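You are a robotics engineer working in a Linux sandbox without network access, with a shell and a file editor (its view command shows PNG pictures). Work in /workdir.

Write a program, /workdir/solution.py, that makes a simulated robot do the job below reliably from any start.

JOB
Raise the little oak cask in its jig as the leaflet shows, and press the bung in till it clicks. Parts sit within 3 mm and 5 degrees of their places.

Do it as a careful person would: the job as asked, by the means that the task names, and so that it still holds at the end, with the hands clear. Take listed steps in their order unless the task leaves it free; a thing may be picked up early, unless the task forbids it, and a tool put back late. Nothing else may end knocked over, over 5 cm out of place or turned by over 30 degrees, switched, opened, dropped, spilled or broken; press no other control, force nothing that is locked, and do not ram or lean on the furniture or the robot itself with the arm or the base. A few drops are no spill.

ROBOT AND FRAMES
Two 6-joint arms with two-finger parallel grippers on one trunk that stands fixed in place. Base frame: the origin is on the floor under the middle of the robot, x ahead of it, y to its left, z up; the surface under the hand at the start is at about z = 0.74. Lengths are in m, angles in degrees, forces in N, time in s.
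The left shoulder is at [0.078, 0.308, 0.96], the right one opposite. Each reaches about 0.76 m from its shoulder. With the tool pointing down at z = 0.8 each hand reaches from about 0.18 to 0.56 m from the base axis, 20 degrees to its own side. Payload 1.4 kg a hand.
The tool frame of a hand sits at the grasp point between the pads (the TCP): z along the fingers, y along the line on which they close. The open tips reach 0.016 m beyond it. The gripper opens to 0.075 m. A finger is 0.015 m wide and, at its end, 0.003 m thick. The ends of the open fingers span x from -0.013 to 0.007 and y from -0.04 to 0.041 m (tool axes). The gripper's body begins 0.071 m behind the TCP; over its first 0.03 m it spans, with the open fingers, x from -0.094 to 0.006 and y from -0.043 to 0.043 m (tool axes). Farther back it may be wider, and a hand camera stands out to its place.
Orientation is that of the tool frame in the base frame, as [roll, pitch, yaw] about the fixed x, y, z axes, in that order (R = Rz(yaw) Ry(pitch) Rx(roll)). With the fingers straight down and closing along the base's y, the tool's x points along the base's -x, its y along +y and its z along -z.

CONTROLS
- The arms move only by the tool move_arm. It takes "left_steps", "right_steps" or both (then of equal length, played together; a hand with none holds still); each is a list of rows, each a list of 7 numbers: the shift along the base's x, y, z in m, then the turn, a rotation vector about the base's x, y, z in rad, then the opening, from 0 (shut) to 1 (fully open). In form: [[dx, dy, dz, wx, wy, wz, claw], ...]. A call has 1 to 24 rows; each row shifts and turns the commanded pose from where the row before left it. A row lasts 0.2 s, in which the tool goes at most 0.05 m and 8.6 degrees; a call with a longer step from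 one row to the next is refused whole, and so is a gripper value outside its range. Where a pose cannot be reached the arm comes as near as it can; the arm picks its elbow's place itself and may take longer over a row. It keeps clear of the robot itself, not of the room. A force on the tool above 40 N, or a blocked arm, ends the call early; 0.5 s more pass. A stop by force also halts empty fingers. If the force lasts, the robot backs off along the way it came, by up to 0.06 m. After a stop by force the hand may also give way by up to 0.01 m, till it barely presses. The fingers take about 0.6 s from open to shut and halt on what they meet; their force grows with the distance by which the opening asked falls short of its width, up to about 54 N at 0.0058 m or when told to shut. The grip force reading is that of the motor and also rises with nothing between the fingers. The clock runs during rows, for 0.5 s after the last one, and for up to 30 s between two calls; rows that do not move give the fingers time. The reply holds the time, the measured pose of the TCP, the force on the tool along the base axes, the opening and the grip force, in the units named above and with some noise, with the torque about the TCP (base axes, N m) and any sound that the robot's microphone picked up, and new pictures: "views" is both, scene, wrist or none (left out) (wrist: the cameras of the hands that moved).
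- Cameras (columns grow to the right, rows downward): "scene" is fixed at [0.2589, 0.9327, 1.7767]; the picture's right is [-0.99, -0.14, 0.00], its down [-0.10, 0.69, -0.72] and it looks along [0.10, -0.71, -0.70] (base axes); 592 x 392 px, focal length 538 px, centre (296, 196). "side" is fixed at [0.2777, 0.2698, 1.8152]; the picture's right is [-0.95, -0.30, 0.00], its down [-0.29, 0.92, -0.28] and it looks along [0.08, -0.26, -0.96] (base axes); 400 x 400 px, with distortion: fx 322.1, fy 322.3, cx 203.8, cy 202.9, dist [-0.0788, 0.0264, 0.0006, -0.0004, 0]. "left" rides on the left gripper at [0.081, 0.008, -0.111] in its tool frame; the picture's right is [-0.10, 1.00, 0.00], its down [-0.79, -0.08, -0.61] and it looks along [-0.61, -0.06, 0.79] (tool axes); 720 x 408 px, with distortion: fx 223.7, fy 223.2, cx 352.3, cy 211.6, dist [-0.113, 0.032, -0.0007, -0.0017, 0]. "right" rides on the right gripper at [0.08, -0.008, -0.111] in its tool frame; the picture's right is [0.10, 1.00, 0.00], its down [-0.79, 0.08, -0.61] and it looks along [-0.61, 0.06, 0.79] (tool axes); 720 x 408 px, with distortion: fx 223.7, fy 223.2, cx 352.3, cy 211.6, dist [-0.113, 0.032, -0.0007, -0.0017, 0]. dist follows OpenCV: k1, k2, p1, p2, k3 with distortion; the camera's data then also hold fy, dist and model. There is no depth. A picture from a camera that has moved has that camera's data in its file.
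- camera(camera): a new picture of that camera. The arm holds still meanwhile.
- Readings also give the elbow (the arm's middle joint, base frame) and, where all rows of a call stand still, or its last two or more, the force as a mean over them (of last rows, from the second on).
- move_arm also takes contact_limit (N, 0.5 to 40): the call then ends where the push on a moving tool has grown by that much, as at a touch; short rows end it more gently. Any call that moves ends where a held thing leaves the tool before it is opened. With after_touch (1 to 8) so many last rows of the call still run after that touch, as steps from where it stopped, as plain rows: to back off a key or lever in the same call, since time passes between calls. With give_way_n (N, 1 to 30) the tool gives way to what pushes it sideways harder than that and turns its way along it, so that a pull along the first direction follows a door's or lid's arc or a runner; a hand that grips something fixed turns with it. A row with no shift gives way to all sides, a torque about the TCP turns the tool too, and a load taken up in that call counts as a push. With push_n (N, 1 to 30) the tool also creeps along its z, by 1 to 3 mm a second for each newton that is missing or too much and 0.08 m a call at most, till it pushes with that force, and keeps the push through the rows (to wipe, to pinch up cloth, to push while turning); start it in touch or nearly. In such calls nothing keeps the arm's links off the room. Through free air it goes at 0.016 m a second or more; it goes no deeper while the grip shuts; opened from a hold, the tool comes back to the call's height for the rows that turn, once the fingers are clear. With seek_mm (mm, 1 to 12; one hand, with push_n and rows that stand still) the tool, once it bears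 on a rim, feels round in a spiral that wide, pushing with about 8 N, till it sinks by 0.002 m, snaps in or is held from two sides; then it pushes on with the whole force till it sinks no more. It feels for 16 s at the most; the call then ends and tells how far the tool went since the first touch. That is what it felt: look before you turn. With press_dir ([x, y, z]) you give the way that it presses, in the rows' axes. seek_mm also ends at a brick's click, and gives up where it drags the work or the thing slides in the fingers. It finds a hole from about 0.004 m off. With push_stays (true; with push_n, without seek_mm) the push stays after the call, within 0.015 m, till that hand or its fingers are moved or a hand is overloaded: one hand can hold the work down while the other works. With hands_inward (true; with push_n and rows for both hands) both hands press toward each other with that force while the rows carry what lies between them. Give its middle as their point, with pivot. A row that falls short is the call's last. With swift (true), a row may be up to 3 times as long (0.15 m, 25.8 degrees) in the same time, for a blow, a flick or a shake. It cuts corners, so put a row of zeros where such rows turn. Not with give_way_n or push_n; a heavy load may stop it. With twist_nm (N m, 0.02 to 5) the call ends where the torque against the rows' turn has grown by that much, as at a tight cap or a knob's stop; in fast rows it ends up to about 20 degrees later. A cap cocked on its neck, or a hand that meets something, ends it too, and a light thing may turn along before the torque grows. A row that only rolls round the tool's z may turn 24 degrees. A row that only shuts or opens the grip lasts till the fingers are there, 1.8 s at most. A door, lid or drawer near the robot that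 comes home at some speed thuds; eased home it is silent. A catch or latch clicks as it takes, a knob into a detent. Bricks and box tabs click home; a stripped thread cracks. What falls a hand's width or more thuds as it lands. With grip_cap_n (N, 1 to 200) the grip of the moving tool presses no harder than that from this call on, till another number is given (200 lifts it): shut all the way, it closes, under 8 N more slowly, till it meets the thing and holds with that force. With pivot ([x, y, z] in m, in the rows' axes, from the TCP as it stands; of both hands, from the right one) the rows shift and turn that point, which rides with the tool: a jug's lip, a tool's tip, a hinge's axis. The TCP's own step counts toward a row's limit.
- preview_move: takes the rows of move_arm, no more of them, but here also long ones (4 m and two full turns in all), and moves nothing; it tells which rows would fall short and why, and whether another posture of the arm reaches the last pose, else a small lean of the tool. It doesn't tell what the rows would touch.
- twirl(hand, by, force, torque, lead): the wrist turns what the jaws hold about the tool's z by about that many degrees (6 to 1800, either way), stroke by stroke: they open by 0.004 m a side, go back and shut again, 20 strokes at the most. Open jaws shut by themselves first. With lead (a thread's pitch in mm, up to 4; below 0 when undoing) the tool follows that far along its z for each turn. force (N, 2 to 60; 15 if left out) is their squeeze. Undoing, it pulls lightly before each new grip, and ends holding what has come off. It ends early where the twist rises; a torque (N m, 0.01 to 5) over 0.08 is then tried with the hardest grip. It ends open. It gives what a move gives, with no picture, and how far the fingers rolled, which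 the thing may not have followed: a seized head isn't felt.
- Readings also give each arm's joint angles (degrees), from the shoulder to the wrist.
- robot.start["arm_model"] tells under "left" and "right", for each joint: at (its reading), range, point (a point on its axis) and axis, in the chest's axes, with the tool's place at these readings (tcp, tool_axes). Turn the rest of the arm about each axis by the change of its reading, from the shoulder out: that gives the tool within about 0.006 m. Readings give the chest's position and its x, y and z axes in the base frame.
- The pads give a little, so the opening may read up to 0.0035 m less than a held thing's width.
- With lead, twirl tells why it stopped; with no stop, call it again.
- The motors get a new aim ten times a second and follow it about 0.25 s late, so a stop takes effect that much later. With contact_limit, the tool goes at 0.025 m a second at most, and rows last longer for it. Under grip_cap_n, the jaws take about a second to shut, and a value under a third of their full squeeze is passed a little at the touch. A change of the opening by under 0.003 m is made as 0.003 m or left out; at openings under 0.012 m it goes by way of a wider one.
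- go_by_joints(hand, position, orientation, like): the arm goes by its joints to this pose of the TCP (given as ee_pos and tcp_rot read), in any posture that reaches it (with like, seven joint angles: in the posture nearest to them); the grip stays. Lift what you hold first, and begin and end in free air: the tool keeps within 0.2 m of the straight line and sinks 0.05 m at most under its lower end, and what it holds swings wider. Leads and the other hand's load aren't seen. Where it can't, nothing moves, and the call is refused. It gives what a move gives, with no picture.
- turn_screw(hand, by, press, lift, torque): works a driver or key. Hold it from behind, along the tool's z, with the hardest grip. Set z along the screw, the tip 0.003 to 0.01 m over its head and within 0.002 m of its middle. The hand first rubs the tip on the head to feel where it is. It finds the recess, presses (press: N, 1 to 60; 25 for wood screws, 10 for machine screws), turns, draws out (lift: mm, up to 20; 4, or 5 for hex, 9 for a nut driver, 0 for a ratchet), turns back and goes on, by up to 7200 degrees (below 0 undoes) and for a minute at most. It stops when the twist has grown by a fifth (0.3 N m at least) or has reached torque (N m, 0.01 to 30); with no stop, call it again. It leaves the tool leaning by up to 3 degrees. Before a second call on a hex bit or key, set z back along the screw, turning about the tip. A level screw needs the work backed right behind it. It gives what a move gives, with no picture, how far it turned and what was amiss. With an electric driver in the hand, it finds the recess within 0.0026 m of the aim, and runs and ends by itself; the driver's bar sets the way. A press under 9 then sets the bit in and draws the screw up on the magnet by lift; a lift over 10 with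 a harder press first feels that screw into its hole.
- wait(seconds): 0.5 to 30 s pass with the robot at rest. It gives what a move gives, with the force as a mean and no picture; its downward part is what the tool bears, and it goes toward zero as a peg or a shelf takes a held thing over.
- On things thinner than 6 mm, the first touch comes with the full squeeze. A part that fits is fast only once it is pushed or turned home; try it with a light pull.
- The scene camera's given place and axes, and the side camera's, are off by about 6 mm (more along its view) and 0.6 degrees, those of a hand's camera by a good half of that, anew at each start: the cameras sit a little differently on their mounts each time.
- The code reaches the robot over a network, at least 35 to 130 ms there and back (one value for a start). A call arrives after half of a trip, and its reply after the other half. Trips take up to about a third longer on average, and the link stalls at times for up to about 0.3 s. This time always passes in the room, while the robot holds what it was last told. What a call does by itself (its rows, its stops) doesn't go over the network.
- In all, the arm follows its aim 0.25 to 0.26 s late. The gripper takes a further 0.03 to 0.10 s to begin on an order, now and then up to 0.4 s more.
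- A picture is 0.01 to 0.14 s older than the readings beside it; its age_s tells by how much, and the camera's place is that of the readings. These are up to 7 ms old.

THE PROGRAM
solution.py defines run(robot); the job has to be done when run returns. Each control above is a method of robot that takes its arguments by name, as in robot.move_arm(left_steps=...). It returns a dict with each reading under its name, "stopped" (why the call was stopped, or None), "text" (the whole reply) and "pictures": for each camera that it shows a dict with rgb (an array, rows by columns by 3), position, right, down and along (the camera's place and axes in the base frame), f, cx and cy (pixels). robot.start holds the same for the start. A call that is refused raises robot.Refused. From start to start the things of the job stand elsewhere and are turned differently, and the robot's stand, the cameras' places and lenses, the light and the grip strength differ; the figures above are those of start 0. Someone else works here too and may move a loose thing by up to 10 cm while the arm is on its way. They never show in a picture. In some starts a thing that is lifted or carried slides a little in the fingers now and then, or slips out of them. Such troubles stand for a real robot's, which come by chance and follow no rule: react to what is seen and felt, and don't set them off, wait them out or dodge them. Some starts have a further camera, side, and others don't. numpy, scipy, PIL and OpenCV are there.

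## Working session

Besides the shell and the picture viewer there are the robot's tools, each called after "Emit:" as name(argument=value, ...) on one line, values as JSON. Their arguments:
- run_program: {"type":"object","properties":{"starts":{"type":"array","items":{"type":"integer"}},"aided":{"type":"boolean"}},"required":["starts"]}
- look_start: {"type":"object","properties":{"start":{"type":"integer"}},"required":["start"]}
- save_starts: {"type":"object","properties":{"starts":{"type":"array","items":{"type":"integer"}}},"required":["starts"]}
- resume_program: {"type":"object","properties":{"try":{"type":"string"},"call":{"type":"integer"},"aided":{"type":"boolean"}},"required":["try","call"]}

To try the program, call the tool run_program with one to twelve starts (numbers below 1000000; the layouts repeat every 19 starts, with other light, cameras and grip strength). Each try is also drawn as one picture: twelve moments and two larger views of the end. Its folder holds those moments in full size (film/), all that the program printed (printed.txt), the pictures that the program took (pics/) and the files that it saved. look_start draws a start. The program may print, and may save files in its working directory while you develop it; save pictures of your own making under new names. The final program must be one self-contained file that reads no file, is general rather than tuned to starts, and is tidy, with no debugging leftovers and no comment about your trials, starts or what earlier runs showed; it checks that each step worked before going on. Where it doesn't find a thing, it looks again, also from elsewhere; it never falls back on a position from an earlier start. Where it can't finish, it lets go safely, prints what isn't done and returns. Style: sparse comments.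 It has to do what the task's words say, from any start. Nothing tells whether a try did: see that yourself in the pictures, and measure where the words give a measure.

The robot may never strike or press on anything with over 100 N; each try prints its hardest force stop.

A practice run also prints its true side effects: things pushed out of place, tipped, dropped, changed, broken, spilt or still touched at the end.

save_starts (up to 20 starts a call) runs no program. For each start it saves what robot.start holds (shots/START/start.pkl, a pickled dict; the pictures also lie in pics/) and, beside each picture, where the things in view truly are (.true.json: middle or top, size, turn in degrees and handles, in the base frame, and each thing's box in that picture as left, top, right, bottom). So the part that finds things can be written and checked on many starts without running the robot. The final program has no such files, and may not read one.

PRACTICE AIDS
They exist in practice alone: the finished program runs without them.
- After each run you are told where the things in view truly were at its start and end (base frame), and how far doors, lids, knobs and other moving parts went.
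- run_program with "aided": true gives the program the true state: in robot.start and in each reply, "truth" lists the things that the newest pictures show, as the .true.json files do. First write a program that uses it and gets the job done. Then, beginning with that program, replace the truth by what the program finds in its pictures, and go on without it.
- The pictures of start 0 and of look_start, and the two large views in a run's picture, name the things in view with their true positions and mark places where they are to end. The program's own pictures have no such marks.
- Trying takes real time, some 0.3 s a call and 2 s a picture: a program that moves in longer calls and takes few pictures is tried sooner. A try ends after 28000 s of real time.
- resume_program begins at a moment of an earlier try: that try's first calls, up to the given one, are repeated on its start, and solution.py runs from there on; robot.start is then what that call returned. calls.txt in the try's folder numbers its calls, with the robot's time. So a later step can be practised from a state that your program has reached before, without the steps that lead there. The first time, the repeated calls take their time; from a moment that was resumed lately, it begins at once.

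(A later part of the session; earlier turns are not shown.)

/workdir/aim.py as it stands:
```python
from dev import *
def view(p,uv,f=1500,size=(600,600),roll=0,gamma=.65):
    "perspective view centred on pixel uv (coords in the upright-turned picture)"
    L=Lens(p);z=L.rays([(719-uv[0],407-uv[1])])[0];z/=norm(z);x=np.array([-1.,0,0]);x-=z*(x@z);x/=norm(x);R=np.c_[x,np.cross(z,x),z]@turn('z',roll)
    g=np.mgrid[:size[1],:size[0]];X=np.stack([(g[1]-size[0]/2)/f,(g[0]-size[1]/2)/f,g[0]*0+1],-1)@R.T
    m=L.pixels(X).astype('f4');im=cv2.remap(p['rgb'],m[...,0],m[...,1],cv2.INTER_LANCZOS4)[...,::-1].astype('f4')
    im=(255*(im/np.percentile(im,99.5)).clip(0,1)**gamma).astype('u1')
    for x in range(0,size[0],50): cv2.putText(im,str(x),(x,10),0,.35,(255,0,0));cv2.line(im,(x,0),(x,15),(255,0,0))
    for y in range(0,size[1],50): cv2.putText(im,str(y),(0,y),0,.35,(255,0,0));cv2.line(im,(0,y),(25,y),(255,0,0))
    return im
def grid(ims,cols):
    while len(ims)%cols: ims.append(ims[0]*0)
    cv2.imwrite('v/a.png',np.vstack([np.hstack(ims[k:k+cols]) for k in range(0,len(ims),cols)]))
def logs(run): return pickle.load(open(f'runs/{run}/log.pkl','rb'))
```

View /workdir/v/a.png

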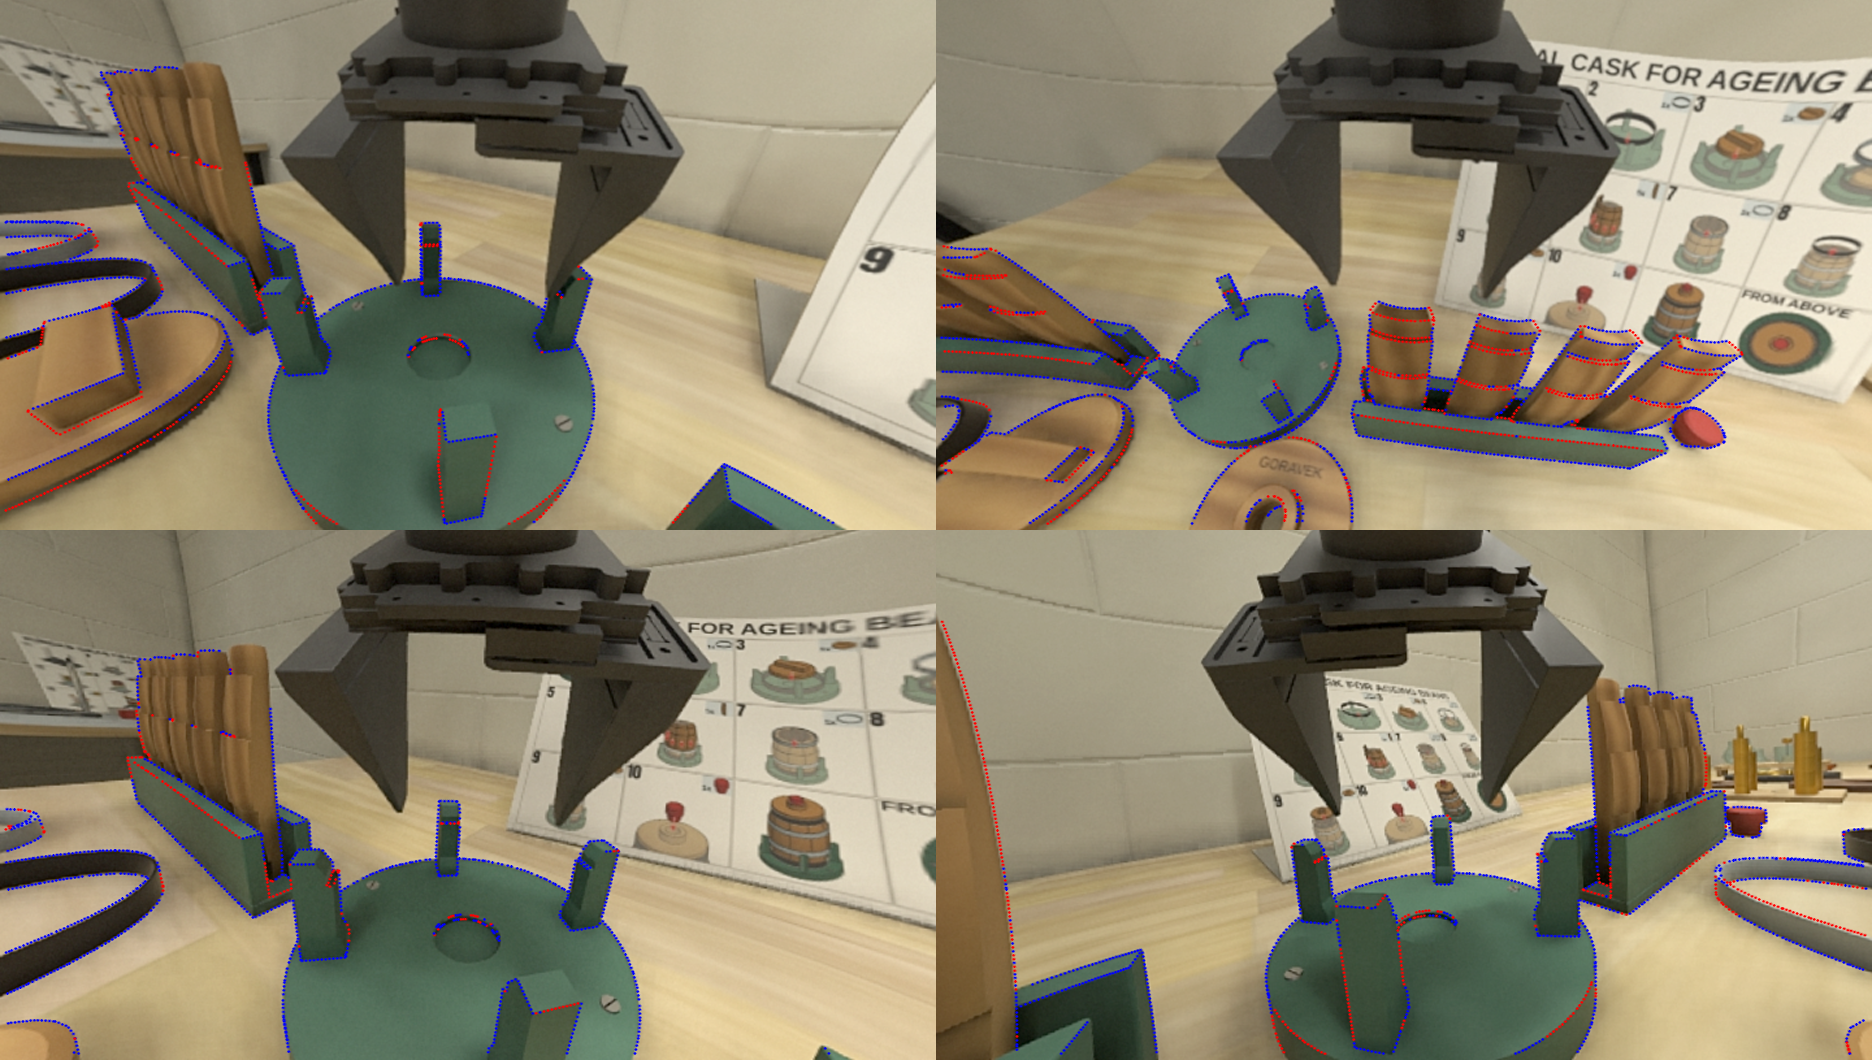

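```bash
cd /workdir && ls -la . src exp && wc -l src/*
```

```text
.:
total 1368
drwxr-xr-x  9 agent agent    4096 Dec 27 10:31 .
drwxr-xr-x 22 root  root     4096 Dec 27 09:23 ..
-rw-r--r--  1 agent agent    1066 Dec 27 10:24 aim.py
-rw-r--r--  1 agent agent    3802 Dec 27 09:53 ba.py
-rw-r--r--  1 agent agent    2430 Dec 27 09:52 ba0.py
-rw-r--r--  1 agent agent    8080 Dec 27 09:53 ba1.pkl
-rw-r--r--  1 agent agent     879 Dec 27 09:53 ba1.py
-rw-r--r--  1 agent agent    8312 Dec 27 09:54 ba2.pkl
-rw-r--r--  1 agent agent    1135 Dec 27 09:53 ba2.py
-rw-r--r--  1 agent agent    8606 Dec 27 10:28 bah.pkl
-rw-r--r--  1 agent agent    4852 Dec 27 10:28 bah.py
-rw-r--r--  1 agent agent    3276 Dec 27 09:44 base.py
-rw-r--r--  1 agent agent    2709 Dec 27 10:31 calib.py
-rw-r--r--  1 agent agent 1190816 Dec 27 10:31 colour.pkl
-rw-r--r--  1 agent agent     712 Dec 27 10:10 dev.py
drwxr-xr-x  2 agent agent    4096 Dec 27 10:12 exp
-rw-r--r--  1 agent agent     754 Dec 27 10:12 fake.py
-rw-r--r--  1 agent agent    3004 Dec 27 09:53 geo.py
-rw-r--r--  1 agent agent    2687 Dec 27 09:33 lib.py
-rw-r--r--  1 agent agent     200 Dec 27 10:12 mk.py
-rw-r--r--  1 agent agent     847 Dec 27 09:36 mont.py
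drwxr-xr-x  2 agent agent    4096 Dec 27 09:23 pics
-rw-r--r--  1 agent agent    1202 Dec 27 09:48 plot.py
-rw-r--r--  1 agent agent    7202 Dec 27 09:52 poses.pkl
-rw-r--r--  1 agent agent     722 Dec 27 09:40 rect.py
drwxr-xr-x 11 agent agent    4096 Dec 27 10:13 runs
drwxr-xr-x 21 agent agent    4096 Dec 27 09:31 shots
-rw-r--r--  1 agent agent     943 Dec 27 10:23 shots.py
-rw-r--r--  1 agent agent   28359 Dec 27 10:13 solution.py
drwxr-xr-x  2 agent agent    4096 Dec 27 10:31 src
drwxr-xr-x  3 agent agent    4096 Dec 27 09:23 start0
-rw-r--r--  1 agent agent    1082 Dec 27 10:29 t1.py
-rw-r--r--  1 agent agent     911 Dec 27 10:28 t2.py
drwxr-xr-x  2 agent agent    4096 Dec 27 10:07 v
-rw-r--r--  1 agent agent    9464 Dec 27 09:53 vis.py
-rw-r--r--  1 agent agent    1147 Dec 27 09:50 zoom.py

exp:
total 28
drwxr-xr-x 2 agent agent 4096 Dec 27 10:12 .
drwxr-xr-x 9 agent agent 4096 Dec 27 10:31 ..
-rw-r--r-- 1 agent agent 6433 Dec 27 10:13 e1.py
-rw-r--r-- 1 agent agent 5720 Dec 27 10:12 geo.py
-rw-r--r-- 1 agent agent  442 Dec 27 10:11 log.py

src:
total 44
drwxr-xr-x 2 agent agent  4096 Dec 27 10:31 .
drwxr-xr-x 9 agent agent  4096 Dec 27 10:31 ..
-rw-r--r-- 1 agent agent  1123 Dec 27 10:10 a_math.py
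-rw-r--r-- 1 agent agent  3524 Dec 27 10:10 b_chain.py
-rw-r--r-- 1 agent agent  2161 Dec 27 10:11 c_arm.py
-rw-r--r-- 1 agent agent 10309 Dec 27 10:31 d_mesh.py
-rw-r--r-- 1 agent agent  2982 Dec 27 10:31 e_kit.py
-rw-r--r-- 1 agent agent  4634 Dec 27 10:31 f_track.py
   50 src/a_math.py
   66 src/b_chain.py
   49 src/c_arm.py
  221 src/d_mesh.py
   62 src/e_kit.py
  116 src/f_track.py
  564 total
```

```bash
cd /workdir && cat src/a_math.py src/b_chain.py src/c_arm.py
```

```text
import cv2
import numpy as np
from scipy.spatial.transform import Rotation as Rot

inv = np.linalg.inv
norm = np.linalg.norm


def pose(p=(0, 0, 0), R=np.eye(3)):
    T = np.eye(4)
    T[:3, :3], T[:3, 3] = R, p
    return T


def turn(axis, deg):
    return Rot.from_euler(axis, deg, degrees=True).as_matrix()


def apply(T, X):
    return np.asarray(X) @ T[:3, :3].T + T[:3, 3]


def twist(v):
    return pose(v[:3], Rot.from_rotvec(v[3:]).as_matrix())


def gap(A, B):
    """Shift and rotation vector, in the outer frame, that take pose A to pose B."""
    return np.r_[B[:3, 3] - A[:3, 3], Rot.from_matrix(B[:3, :3] @ A[:3, :3].T).as_rotvec()]


def nudge(T, v):
    return pose(T[:3, 3] + v[:3], Rot.from_rotvec(v[3:]).as_matrix() @ T[:3, :3])


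def raised(T, dz):
    return pose(T[:3, 3] + (0, 0, dz), T[:3, :3])


def downward(yaw, lean=0):
    """Tool axes with the fingers down, leaning towards the heading yaw."""
    return turn('yz', [180 - lean, yaw])


def wrap(deg):
    return (deg + 180) % 360 - 180


def polar(r, deg):
    return np.array([r * np.cos(np.radians(deg)), r * np.sin(np.radians(deg)), 0])
class Chain:
    """Kinematics of one arm: a turntable, three parallel joints and a two-joint wrist."""
    USED = [0, 1, 3, 4, 5, 6]

    def __init__(self, model, chest):
        self.zero = np.array(model['at'])[self.USED]
        self.range = np.array(model['range'])[self.USED]
        self.point = apply(chest, np.array(model['point'])[self.USED])
        axis = np.array(model['axis'])[self.USED] @ chest[:3, :3].T
        self.axis = axis / norm(axis, axis=1)[:, None]
        self.tool = chest @ pose(model['tcp'], Rot.from_matrix(np.array(model['tool_axes']).T).as_matrix())
        self.cross = np.cross(np.eye(3), self.axis[:, None])
        self.tool, self.point, self.axis = self.frames(np.array([0, 0, 90, 0, 90, 0]))
        self.zero = np.array([0., 0, 90, 0, 90, 0])
        self.cross = np.cross(np.eye(3), self.axis[:, None])
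        p, a = self.point, self.axis
        wrist = p[4] + a[4] * ((p[5] - p[4]) @ a[4])
        self.wrist = apply(inv(self.tool), wrist)
        links = np.diff(np.vstack([p[1:4], wrist])[:, ::2], axis=0)
        self.length, self.slant = norm(links, axis=1), np.arctan2(*links.T)

    def frames(self, q):
        """Tool pose, and a point and the direction of each joint axis."""
        T, points, axes = np.eye(4), [], []
        for p, a, K, angle in zip(self.point, self.axis, self.cross, np.radians(q - self.zero)):
            points.append(apply(T, p))
            axes.append(T[:3, :3] @ a)
            R = np.eye(3) + np.sin(angle) * K + (1 - np.cos(angle)) * K @ K
            T = T @ pose(p - R @ p, R)
        return T @ self.tool, np.array(points), np.array(axes)

    def fk(self, q):
        return self.frames(q)[0]

    def jacobian(self, q, at=None):
        """Shift of a point that rides with the tool, and the tool's turn, for a degree of each joint."""
        T, points, axes = self.frames(q)
        return np.radians(np.hstack([np.cross(axes, (T[:3, 3] if at is None else at) - points), axes]).T)

    def ik(self, T):
        """Elbow-up joint angles for one pose or a stack of them; NaN beyond reach."""
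        R = T[..., :3, :3]
        w = T[..., :3, 3] + R @ self.wrist - self.point[0]
        heading = np.arctan2(w[..., 1], w[..., 0])
        ahead = np.stack([np.cos(heading), np.sin(heading), 0 * heading], -1)
        side = np.cross([0, 0, 1], ahead)
        z = R[..., 2]
        pitch = np.arctan2((z * ahead).sum(-1), z[..., 2]) % (2 * np.pi)
        normal = ahead * np.cos(pitch)[..., None] - np.array([0, 0, 1]) * np.sin(pitch)[..., None]
        shoulder = self.point[1] - self.point[0]
        l1, l2, l3 = self.length
        x = np.hypot(w[..., 0], w[..., 1]) - shoulder[0] - l3 * np.sin(pitch)
        y = w[..., 2] - shoulder[2] - l3 * np.cos(pitch)
        c = (x * x + y * y - l1 * l1 - l2 * l2) / (2 * l1 * l2)
        bend = np.arccos(np.where(np.abs(c) < 1, c, np.nan))
        upper = np.arctan2(x, y) - np.arctan2(l2 * np.sin(bend), l1 + l2 * np.cos(bend))
        q2 = upper - self.slant[0]
        q3 = upper + bend - self.slant[1] - q2
        hand = self.axis[0, 2]
        roll = np.arctan2(-(R[..., 1] * normal).sum(-1), (R[..., 0] * normal).sum(-1))
        q = [heading * hand, q2, q3, pitch - self.slant[2] - q2 - q3, -np.arcsin((z * side).sum(-1)) * hand, roll * hand]
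        return np.degrees(np.stack(q, -1)) + self.zero

    def margin(self, q):
        """Degrees left to the nearest joint limit."""
        return np.nan_to_num(np.minimum(q - self.range[:, 0], self.range[:, 1] - q), nan=-99).min(-1)
FRICTION = np.array([0.35, 1.5, 1.1, 1.0, 0.7, 0.6])


class Arm:
    """One arm, driven in joint space so that the joints' friction can be made up for."""

    def __init__(self, robot, name):
        self.robot, self.name = robot, name
        self.chain = Chain(robot.start['arm_model'][name], pose(robot.start['chest position']))
        self.read(robot.start)
        self.aim, self.grip = self.chain.fk(self.q), 1.0
        self.lag, self.way = np.array([-FRICTION, FRICTION]), np.zeros(6)

    def read(self, reply):
        self.reply, self.width = reply, reply[self.name + '_width']
        self.q = self.chain.ik(pose(reply[self.name + '_ee_pos'], turn('xyz', reply[self.name + '_tcp_rot'])))

    def send(self, aims, **options):
        rows = []
        for q in aims:
            T = self.chain.fk(q)
            v = gap(self.aim, T)
            n = int(max(norm(v[:3]) / 0.048, norm(v[3:]) / 0.145)) + 1
            rows += [[*(v / n).tolist(), float(self.grip)]] * n
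            self.aim = T
        views = options.pop('views', 'none')
        while rows:
            now, rows = rows[:24], rows[24:]
            self.read(self.robot.move_arm(**{self.name + '_steps': now}, views='none' if rows else views, **options))
            if self.reply['stopped']:
                return False
        return True

    def follow(self, path, rest=3, learn=True, **options):
        """Go along joint angles, one for each row, leading every joint by its friction."""
        aims, last = [], self.q
        for q in path:
            self.way = np.where(np.abs(q - last) > 0.02, np.sign(q - last), self.way)
            lead = np.where(self.way == 0, 0, np.where(self.way > 0, self.lag[1], self.lag[0]))
            if not aims:
                aims.append(last + lead)
            aims.append(q + lead)
            last = q
        begun = self.q if len(path) < 4 else path[-4]
        done = self.send(aims + aims[-1:] * rest, **options)
        if done and learn and rest > 2:
            for j in np.flatnonzero((self.q - begun) * self.way > 0.3):
                self.lag[int(self.way[j] > 0), j] += 0.5 * (last[j] - self.q[j])
        return done
```

```bash
cd /workdir && cat src/d_mesh.py src/e_kit.py
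```

```text
TABLE, GREEN, OAK, CHAR, BLACK, STEEL, RED, FINGER, HIDDEN = range(9)
# Log colour of each material against the table's, and how much darker its upright faces are.
COLOUR = np.array([(0, 0, 0), (-1.0, -0.5, -0.35), (-0.15, -0.35, -0.5), (-1.1, -1.1, -0.9), (-1.5, -1.4, -1.1),
                   (-0.35, -0.25, 0.1), (-0.25, -1.2, -0.9), (-1.1, -1.0, -0.7), (0, 0, 0)])
SHADE = np.array([0, 0.4, 0.4, 0.2, 0.2, 0.3, 0.3, 0.1, 0])
CONTRAST = np.array([(1, 1, 1), (8, -8, 0), (3, 3, -6)])
SHARP = np.eye(3)


class Mesh:
    """Closed triangle mesh that knows which two faces meet at each edge."""

    def __init__(self, *pieces):
        starts = np.cumsum([0] + [len(p[0]) for p in pieces])
        self.V = np.vstack([p[0] for p in pieces])
        self.F = np.vstack([p[1] + s for p, s in zip(pieces, starts)])
        self.stuff = np.concatenate([p[2] for p in pieces])
        a, b, c = self.V[self.F.T]
        n = np.cross(b - a, c - a)
        self.N = n / (norm(n, axis=1)[:, None] + 1e-15)
        faces = {}
        for i, f in enumerate(self.F.tolist()):
            for k in range(3):
                faces.setdefault(tuple(sorted((f[k], f[k - 1]))), []).append(i)
        faces = {e: f for e, f in faces.items() if len(f) == 2}
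        self.E, self.EF = np.array(list(faces)), np.array(list(faces.values()))
        self.sharp = (np.einsum('ij,ij->i', *self.N[self.EF.T]) < 0.85) | (np.ptp(self.stuff[self.EF], axis=1) > 0)


def ears(outline):
    """Triangles that fill a flat, possibly concave outline."""
    P = outline - outline.mean(0)
    normal = np.cross(P, np.roll(P, -1, 0)).sum(0)
    left, out = list(range(len(P))), []

    def area(a, b, c):
        return np.cross(P[b] - P[a], P[c] - P[a]) @ normal

    while len(left) > 3:
        corners = [(left[i - 2], left[i - 1], left[i]) for i in range(len(left))]
        free = [(a, b, c) for a, b, c in corners if area(a, b, c) > 1e-16 and not any(
            min(area(a, b, k), area(b, c, k), area(c, a, k)) > -1e-16 for k in left if k not in (a, b, c))]
        out.append(min(free or corners, key=lambda t: norm(P[t[0]] - P[t[2]])))
        left.remove(out[-1][1])
    return out + [tuple(left)]


def loft(rings, stuff, ring=False):
    """Skin over a stack of outlines, closed into a ring or by a cap at both ends."""
    rings = np.array(rings, float)
    n, m = rings.shape[:2]
    stuff = np.broadcast_to(stuff, m)
    F, S = [], []
    for i in range(n if ring else n - 1):
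        for k in range(m):
            a, b = i * m + k, i * m + (k + 1) % m
            c, d = (i + 1) % n * m + (k + 1) % m, (i + 1) % n * m + k
            F += [(a, b, c), (a, c, d)]
            S += [stuff[k]] * 2
    if not ring:
        for a, b, c in ears(rings[0]):
            F += [(a, c, b), tuple((n - 1) * m + np.array([a, b, c]))]
            S += [stuff[0]] * 2
    V, F = rings.reshape(-1, 3), np.array(F)
    if np.linalg.det(V[F] - V.mean(0)).sum() < 0:
        F = F[:, ::-1]
    return V, F, np.array(S)


def lathe(profile, stuff, n=48):
    a = np.arange(n) * 2 * np.pi / n
    return loft([[(r * np.cos(t), r * np.sin(t), z) for r, z in profile] for t in a], stuff, ring=True)


def moved(piece, T):
    return apply(T, piece[0]), piece[1], piece[2]


class Lens:
    def __init__(self, pic):
        self.f = np.array([pic['f'], pic.get('fy', pic['f'])])
        self.c = np.array([pic['cx'], pic['cy']])
        self.k = np.array(pic.get('dist', [0] * 5), float)
        self.size = np.array(pic['rgb'].shape[1::-1])

    def pixels(self, X):
        z = np.maximum(X[..., 2], 1e-3)
        x, y = X[..., 0] / z, X[..., 1] / z
        k1, k2, p1, p2, k3 = self.k
        r = x * x + y * y
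        g = 1 + r * (k1 + r * (k2 + r * k3))
        return np.stack([x * g + 2 * p1 * x * y + p2 * (r + 2 * x * x),
                         y * g + 2 * p2 * x * y + p1 * (r + 2 * y * y)], -1) * self.f + self.c

    def rays(self, uv):
        uv = np.array(uv, float).reshape(-1, 1, 2)
        K = np.array([[self.f[0], 0, self.c[0]], [0, self.f[1], self.c[1]], [0, 0, 1]])
        n = cv2.undistortPointsIter(uv, K, self.k, None, None, (1, 25, 0)) if len(uv) else uv
        return np.c_[n.reshape(-1, 2), np.ones(len(n))]

    def inside(self, uv, margin):
        return np.all((uv > margin) & (uv < self.size - 1 - margin), -1)


def camera_pose(pic):
    axes = np.array([pic['right'], pic['down'], pic['along']], float).T
    return pose(pic['position'], Rot.from_matrix(axes).as_matrix())


class Scene:
    """Meshes at their poses, as one camera sees them."""

    def __init__(self, lens, camera, placed):
        self.lens, self.camera, self.placed, self.front = lens, camera, [], []
        faces = []
        for i, (mesh, T) in enumerate(placed):
            C = inv(camera) @ T
            front = np.einsum('ij,ij->i', mesh.N, inv(C)[:3, 3] - mesh.V[mesh.F[:, 0]]) > 0
            P = apply(C, mesh.V)[mesh.F]
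            keep = front & (P[..., 2].min(1) > 0.008) & (np.abs(np.linalg.det(P)) > 1e-15)
            faces.append((P[keep], mesh.stuff[keep], mesh.N[keep] @ T[2, :3], np.full(keep.sum(), i)))
            self.placed.append((mesh, C))
            self.front.append(front)
        P, stuff, up, owner = map(np.concatenate, zip(*faces))
        self.stuff, self.up, self.owner = np.r_[stuff, TABLE], np.r_[up, 1], np.r_[owner, -1]
        flat = (P[..., :2] / P[..., 2:]).astype('f4')
        self.low, self.high = flat.min(1), flat.max(1)
        self.solve = inv(P.transpose(0, 2, 1))

    def cast(self, rays):
        """Depth at which each ray (z = 1) first meets a face, and that face; -1 is the background."""
        depth, face = np.full(len(rays), np.inf), np.full(len(rays), -1)
        order = np.argsort(rays[:, 0])
        for part in np.array_split(order, len(order) // 150 + 1) if len(order) else []:
            xy = rays[part, :2].astype('f4')
            near = np.flatnonzero(((self.high >= xy.min(0)) & (self.low <= xy.max(0))).all(1))
            (x, y), lo, hi = xy.T[:, :, None], self.low[near], self.high[near]
            i, j = np.nonzero((x >= lo[:, 0]) & (x <= hi[:, 0]) & (y >= lo[:, 1]) & (y <= hi[:, 1]))
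            i, j = part[i], near[j]
            w = np.einsum('nij,nj->ni', self.solve[j], rays[i])
            hit = w.min(1) >= 0
            z = 1 / w[hit].sum(1)
            far_first = np.argsort(-z)
            i = i[hit][far_first]
            depth[i], face[i] = z[far_first], j[hit][far_first]
        return depth, face

    def outline(self, index, spacing=3.0):
        """Points on the visible edges of one mesh, with the step in colour to be expected across each."""
        mesh, C = self.placed[index]
        front = self.front[index][mesh.EF]
        edges = np.flatnonzero((front[:, 0] != front[:, 1]) | (front.all(1) & mesh.sharp))
        ends = apply(C, mesh.V[mesh.E[edges]])
        uv = self.lens.pixels(ends)
        ok = (ends[..., 2].min(1) > 0.015) & self.lens.inside(uv, -80).all(1)
        edges, uv = edges[ok], uv[ok]
        length = np.r_[0, np.cumsum(norm(uv[:, 1] - uv[:, 0], axis=1))]
        at = np.arange(spacing / 2, length[-1], spacing)
        k = np.searchsorted(length, at) - 1
        edge, t = edges[k], ((at - length[k]) / (length[k + 1] - length[k]))[:, None]
        a, b = mesh.V[mesh.E[edge].T]
        X = a + (b - a) * t
        P = apply(C, X)
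        uv = self.lens.pixels(P)
        d = self.lens.pixels(apply(C, X + (b - a) * 0.01)) - uv
        normal = d[:, ::-1] * [1, -1] / (norm(d, axis=1)[:, None] + 1e-12)
        ok = self.lens.inside(uv, 4)
        ok[ok] = self.cast(P[ok] / P[ok, 2:])[0] > P[ok, 2] - 4e-4
        out = select(dict(X=X, uv=uv, normal=normal, edge=edge, t=t), ok)
        beside = out['uv'][:, None] + out['normal'][:, None] * np.array([[-2.6], [-0.7], [0.7], [2.6]])
        face = self.cast(self.lens.rays(beside))[1].reshape(-1, 4)
        out['stuff'], out['up'] = self.stuff[face], self.up[face]
        colour = COLOUR[out['stuff']] + SHADE[out['stuff']][..., None] * (np.maximum(out['up'], -0.2)[..., None] - 1)
        steps = np.diff(colour, axis=1) @ CONTRAST.T
        out['step'] = steps[:, 1]
        size = norm(steps, axis=2)
        out['lone'] = size[:, 1] > 1.2 * np.maximum(size[:, 0], size[:, 2])
        clear = size[:, 1] > 0.6 * np.maximum(size[:, 0], size[:, 2])
        return select(out, clear & (size[:, 1] > 0.7) & (out['stuff'] != HIDDEN).all(1))


def select(points, keep):
    return {k: v[keep] for k, v in points.items()}


def sample(image, uv):
    uv = uv.astype('f4')
    return cv2.remap(image, uv[..., 0], uv[..., 1], cv2.INTER_LINEAR, borderMode=cv2.BORDER_REPLICATE)


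def likeness(seen, expected):
    """How well steps in colour match the expected ones, from 0 to 1."""
    size = norm(expected, axis=-1)
    along = (seen * expected).sum(-1) / size
    astray = np.sqrt(np.maximum((seen * seen).sum(-1) - along ** 2, 0))
    return np.clip((along - 0.6 * astray) / (0.6 * size), 0, 1)


class Picture:
    def __init__(self, pic):
        self.lens = Lens(pic)
        self.rgb = cv2.GaussianBlur(pic['rgb'].astype('f4'), (0, 0), 0.6)
        self.tone = np.log(self.rgb + 12) @ CONTRAST.T.astype('f4')

    def edges(self, points, reach):
        """Offset along each point's normal to the edge that suits it best, and how well it does."""
        offsets = np.arange(-np.ceil(reach) - 2, np.ceil(reach) + 2.1, 0.5)
        n = points['normal'][:, None]
        uv = points['uv'][:, None] + n * offsets[:, None]
        rgb = sum(sample(self.rgb, uv + n[..., ::-1] * [s, -s]) for s in (-1, 0, 1)) / 3
        tone = np.log(rgb + 12) @ CONTRAST.T
        suits = likeness(tone[:, 8:] - tone[:, :-8], points['step'][:, None])
        slope = rgb[:, 2:] - rgb[:, :-2]
        step = rgb[:, 8:] - rgb[:, :-8]
        step = np.einsum('nki,ij->nkj', step, SHARP)
        step /= norm(step, axis=2, keepdims=True) + 1e-6
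        a, b, c = ((slope[:, k:slope.shape[1] - 6 + k] * step).sum(2) for k in (2, 3, 4))
        merit = ((b >= a) & (b > c)) * suits * np.sqrt(np.maximum(b, 0)) * np.exp(-(offsets[4:-4] / reach) ** 2)
        k = np.arange(len(merit)), merit.argmax(1)
        fine = 0.25 * (a[k] - c[k]) / np.minimum(a[k] - 2 * b[k] + c[k], -1e-6)
        return offsets[4:-4][k[1]] + np.clip(fine, -0.5, 0.5), suits[k] * (merit[k] > 0)
MM = 0.001
JIG_HEIGHT, LEDGE, STAVE_HEIGHT, RING, PITCH, RACK_FLOOR = np.array([15.5, 36, 140, 47, 56, 8]) * MM


def round_thing(profile, stuff, n=48):
    return lathe(np.array(profile) * MM, stuff, n)


def prism(outline, ys, stuff):
    return loft([[(x * MM, y * MM, z * MM) for x, z in outline] for y in ys], stuff)


def jig_mesh():
    post = [(73, 0), (73, 46), (64, 46), (60, 40), (60, 36), (57.7, 36), (57.7, 12), (55, 6), (55, 0)]
    posts = [moved(prism(post, (-6, 6), GREEN), pose(R=turn('z', a))) for a in range(45, 360, 90)]
    plate = [(0.1, -3), (16, -3), (16, 0), (78, 0), (78, -15.5), (0.1, -15.5)]
    return Mesh(round_thing(plate, GREEN, 64), *posts)


def rack_mesh(count):
    half = count * 28 + 3.4
    channel = [(-18.8, 0), (18.8, 0), (18.8, 49), (9, 49), (9, 8), (-9, 8), (-9, 49), (-18.8, 49)]
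    return Mesh(prism(channel, np.linspace(-half, half, 3 * count), GREEN))


def stave_mesh():
    """The origin is the middle of the foot; x points out of the cask."""
    levels = [(0, 50.8, 1.8), (13, 50.8, 0), (16, 50.8, 0), (16.05, 53.3, 0), (33, 55.3, 0), (49.5, 56.5, 0),
              (49.55, 58.3, 0), (70, 59.3, 0), (90.95, 58.3, 0), (91, 56.5, 0), (107, 55.3, 0), (123.95, 53.3, 0),
              (124, 50.8, 0), (140, 50.8, 0)]
    rings = []
    for z, outer, inset in levels:
        arcs = [(r, a * (19.8 - np.degrees(inset / r))) for r, way in ((outer, 1), (42.7, -1))
                for a in way * np.linspace(-1, 1, 5)]
        rings.append([polar(r * MM, a) + (-RING, 0, z * MM) for r, a in arcs])
    return Mesh(loft(rings, [OAK] * 5 + [CHAR] * 4 + [OAK]))


def hoop_mesh(radius, height, stuff):
    return Mesh(round_thing([(radius - 2, 0), (radius, 0), (radius, height), (radius - 2, height)], stuff))


def hand_mesh(width):
    # Rows: height, back edge, front edge, inner face, outer face.
    levels = np.array([(16, -3.8, 7, 0.1, 2.7), (4, -13.8, 7.2, 0, 4.5), (-15, -30, 7.6, 0.8, 8.3),
                       (-35, -47.4, 8, 1.7, 16.4), (-57, -86, 8.4, 2.6, 24.9)]) * MM
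    finger = np.array([[(a, i, z), (b, i, z), (b, o, z), (a, o, z)] for z, a, b, i, o in levels]) + (0, width / 2, 0)
    body = [[(x, y * (0.032 + max(width / 2, 0.025)), z) for x, y in [(-0.094, -1), (0.013, -1), (0.013, 1), (-0.094, 1)]]
            for z in (-0.13, -0.052)]
    return Mesh(loft(finger, FINGER), loft(finger * (1, -1, 1), FINGER), loft(body, HIDDEN))


MESH = {
    'jig': jig_mesh(),
    'stave': stave_mesh(),
    'small hoop': hoop_mesh(54, 16, BLACK),
    'large hoop': hoop_mesh(59, 14, STEEL),
    'bottom': Mesh(round_thing([(0.1, 0), (14, 0), (14, 6), (42, 6), (42, 18), (40, 20), (0.1, 20)], OAK),
                   prism([(-8, 20), (8, 20), (8, 34), (-8, 34)], (-32, 32), OAK)),
    'head': Mesh(round_thing([(10, 0), (40, 0), (42, 7), (52.5, 7), (52.5, 15), (20, 15), (20, 29), (12, 29)], OAK)),
    'bung': Mesh(round_thing([(0.1, 0), (9, 0), (11, 8), (11, 15), (14, 15), (14, 27), (13, 28), (0.1, 28)], RED, 24)),
}
```

```bash
cd /workdir && cat src/f_track.py dev.py calib.py mk.py
```

```text
def at_origin(p):
    """Turns a shift and turn about the point p into the same motion about the origin."""
    A = np.eye(6)
    A[:3, 3:] = np.cross(p, np.eye(3)).T
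    return A


def both(R):
    return np.kron(np.eye(2), R)


def spread(shift_mm, turn_deg):
    return np.r_[np.broadcast_to(shift_mm, 3) * MM, np.radians(np.broadcast_to(turn_deg, 3))]


class Filter:
    """Everything that is estimated, as one vector with its covariance."""

    def __init__(self):
        self.x, self.P = np.zeros(0), np.zeros((0, 0))

    def add(self, sigma):
        n, k = len(self.x), len(sigma)
        self.x, self.P = np.pad(self.x, (0, k)), np.pad(self.P, (0, k))
        self.reset(slice(n, n + k), sigma)
        return slice(n, n + k)

    def reset(self, at, sigma):
        self.x[at], self.P[at], self.P[:, at] = 0, 0, 0
        self.P[at, at] = np.diag(np.square(sigma))

    def loosen(self, at, sigma):
        self.P[at, at] += np.diag(np.square(sigma))

    def fade(self, at, keep, sigma):
        self.x[at] *= keep
        self.P[at] *= keep[:, None]
        self.P[:, at] *= keep
        self.loosen(at, sigma * np.sqrt(1 - keep ** 2))


class Thing:
    """A part or fixture. Its pose is kept in the room's frame, or in the tool's while it is held."""

    def __init__(self, est, kind, T, sigma, mesh=None):
        self.est, self.kind, self.mesh = est, kind, mesh or MESH[kind]
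        self.rest, self.holder, self.at = T, None, est.add(sigma)
        self.seen, self.shown = 0.0, 0

    @property
    def local(self):
        return nudge(self.rest, self.est.x[self.at])

    @property
    def T(self):
        return self.holder.tool() @ self.local if self.holder else self.local

    def put(self, T, sigma, holder=None):
        self.rest, self.holder = inv(holder.tool()) @ T if holder else T, holder
        self.est.reset(self.at, sigma)

    def motion(self):
        J = self.holder.motion() if self.holder else np.zeros((6, len(self.est.x)))
        J[:, self.at] = at_origin(self.T[:3, 3]) @ both(self.holder.tool()[:3, :3] if self.holder else np.eye(3))
        return J


class Fingers:
    kind = 'fingers'

    def __init__(self, hand):
        self.mesh, self.T, self.motion = hand_mesh(hand.width), hand.tool(), hand.motion


def pixel_gradient(lens, camera, points, T):
    """How far each edge point moves along its normal for a small motion of its body."""
    X = apply(T, points['X'])
    P = apply(inv(camera), X)
    uv = lens.pixels(P)
    G = np.stack([((lens.pixels(P + 1e-6 * e) - uv) * points['normal']).sum(1) for e in camera[:3, :3]], 1) / 1e-6
    return np.c_[G, np.cross(X, G)], ((uv - points['uv']) * points['normal']).sum(1)


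def align(est, hand, picture, things, others=()):
    """Corrects the estimate so that the things' edges lie on the picture's; the others only hide them."""
    x0, P = est.x.copy(), est.P
    for limit in (16, 8, 4, 2.5, 2):
        bodies = list(things) + list(others)
        camera = hand.camera()
        scene = Scene(picture.lens, camera, [(b.mesh, b.T) for b in bodies])
        found, widest = [], 0
        for i, thing in enumerate(things):
            points = scene.outline(i)
            thing.points, thing.shown, thing.seen = points, len(points['X']), 0.0
            if thing.shown > 5:
                J = thing.motion() - hand.camera_motion()
                G = pixel_gradient(picture.lens, camera, points, thing.T)[0]
                doubt = np.sqrt(np.percentile(np.einsum('ni,ij,nj->n', G, J @ P @ J.T, G), 80))
                reach = min(limit, 2 + 2.5 * doubt)
                offset, suits = picture.edges(points, reach)
                thing.seen = np.mean(np.minimum(2 * suits, 1) * (np.abs(offset) < 1.3))
                found.append((thing, J, G, offset, suits * np.where(points['lone'], 1, 0.3), reach))
        step, total = np.zeros(len(x0)), np.zeros_like(P)
        for scale in (0.7, 0.4, 0.3):
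            total, pull = np.zeros_like(P), np.zeros(len(x0))
            for thing, J, G, offset, weight, reach in found:
                w = weight / (1 + ((offset - G @ (J @ step)) / (scale * reach)) ** 2) ** 2 / (0.5 + 0.15 * reach) ** 2
                A = at_origin(thing.T[:3, 3]) * spread(0.12, 0.1)
                H = G.T @ (G * w[:, None])
                soften = inv(np.eye(6) + H @ A @ A.T)
                total += J.T @ soften @ H @ J
                pull += J.T @ soften @ G.T @ (w * offset)
            step = np.linalg.solve(np.eye(len(x0)) + P @ total, P @ pull + x0 - est.x)
        est.x = est.x + step
    after = np.linalg.solve(np.eye(len(x0)) + P @ total, P)
    est.P = (after + after.T) / 2
import glob,pickle,time,json,sys,os
def _load(*names):
    for f in sorted(glob.glob('/workdir/src/*.py')):
        if os.path.basename(f)[0] in names: exec(compile(open(f).read(),f,'exec'),globals())
_load(*os.environ.get('PARTS','abcdefghijklmnopqrs'))
np.set_printoptions(precision=3,suppress=True,linewidth=200)
def load(i): return pickle.load(open(f'/workdir/shots/{i}/start.pkl','rb'))
def truth(i): return json.load(open(f'/workdir/shots/{i}/pics/000_scene.true.json'))['things']
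def pic(path):
    p=json.load(open(path.replace('.png','.json'))); p['rgb']=cv2.imread(path)[...,::-1].copy(); return p
def chest(s): return pose(s['chest position'],Rot.from_matrix(np.array(s['chest axes']).T).as_matrix())
# per-picture camera poses against the known fixtures (development only)
from aim import *
class Cam:
    def __init__(s,est,T,sig): s.est,s.T0,s.at=est,T,est.add(sig)
    def camera(s): return nudge(s.T0,s.est.x[s.at])
    def camera_motion(s):
        J=np.zeros((6,len(s.est.x)));J[:,s.at]=at_origin(s.camera()[:3,3]);return J
RACKS={5:rack_mesh(5),4:rack_mesh(4)};YS=[.092,.148,.204,.26,.316,-.192,-.248,-.304,-.36]
class Still:
    def __init__(s,mesh,T): s.mesh,s.T=mesh,T
def fixed(est):
    z=np.zeros(6)
    return [Thing(est,'jig',pose((.5405,-.05,.7555)),z),Thing(est,'rack',pose((.5094,.204,.74)),z,RACKS[5]),Thing(est,'rack',pose((.5094,-.276,.74)),z,RACKS[4])]+[Thing(est,'stave',pose((.5577-RING,y,.748),turn('z',180)),z) for y in YS]
def loose(est,tr,sig=spread([.5,.5,0],[0,0,1])):
    return [Thing(est,t['name'].replace('cask ',''),pose((*t['centre'][:2],.74),turn('z',t['yaw']+90)),sig) for t in tr if 'stave' not in t['name']]
def overlay(p,things,sc=1.3,crop=None):
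    im=cv2.resize((255*(p['rgb'][...,::-1]/255)**.75).astype('u1'),None,fx=sc,fy=sc,interpolation=cv2.INTER_CUBIC);pc=Picture(p)
    for t in things:
        if len(t.points['X']):
            d,s=pc.edges(t.points,2)
            for uv,ok in zip(t.points['uv'],(s>.3)&(abs(d)<1.3)): cv2.circle(im,tuple(np.round(((uv+.5)*sc-.5)*8).astype(int)),6,(255,0,0) if ok else (0,0,255),-1,16,3)
    im=im[::-1,::-1].copy()
    if crop: c=(np.array(crop)*sc).astype(int);im=im[c[1]:c[3],c[0]:c[2]].copy()
    return im
if __name__=='__main__':
    _,poses=pickle.load(open('ba2.pkl','rb'));_,MT=pickle.load(open('bah.pkl','rb'));ims=[];rows=[]
    for f,T in poses.items():
        s=7 if 'start7' in f else 5;h='left' if 'left' in f else 'right'
        if '004' in f[:9] and int(f[-13:-10])>22: continue
        est=Filter();cam=Cam(est,T,spread(2,.5));th=fixed(est)+loose(est,truth(s));p=pic(f);pc=Picture(p);t=time.time()
        align(est,cam,pc,th,[Still(hand_mesh(.075),T@inv(MT[f'{h}{s}']))])
        print(f[5:],est.x[:6]*[1e3,1e3,1e3,57,57,57],''.join('%d'%min(9,t.seen*10) if t.shown>20 else '.' for t in th),round(time.time()-t,2))
        if any(k in f for k in ['7/pics/016','5/pics/073','5/pics/150','7/pics/021']): ims.append(overlay(p,th))
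        for t in th:
            o=t.points
            if t.seen>.4:
                o=select(o,(o['stuff'][:,0]==o['stuff'][:,1])&(o['stuff'][:,2]==o['stuff'][:,3])&(np.ptp(o['up'][:,:2],axis=1)<.3)&(np.ptp(o['up'][:,2:],axis=1)<.3))
                if len(o['X']): v=np.log(sample(pc.rgb,o['uv'][:,None]+o['normal'][:,None]*np.array([[-2],[2]]))+12);rows.append((o['stuff'][:,1:3],o['up'][:,1:3],v[:,1]-v[:,0]))
    grid(ims,2);pickle.dump(rows,open('colour.pkl','wb'))
import sys,glob
# mk.py letters extra files...
fs=[f for f in sorted(glob.glob('src/*.py')) if f[4] in sys.argv[1]]+sys.argv[2:]
open('solution.py','w').write('\n\n'.join(open(f).read() for f in fs))
```

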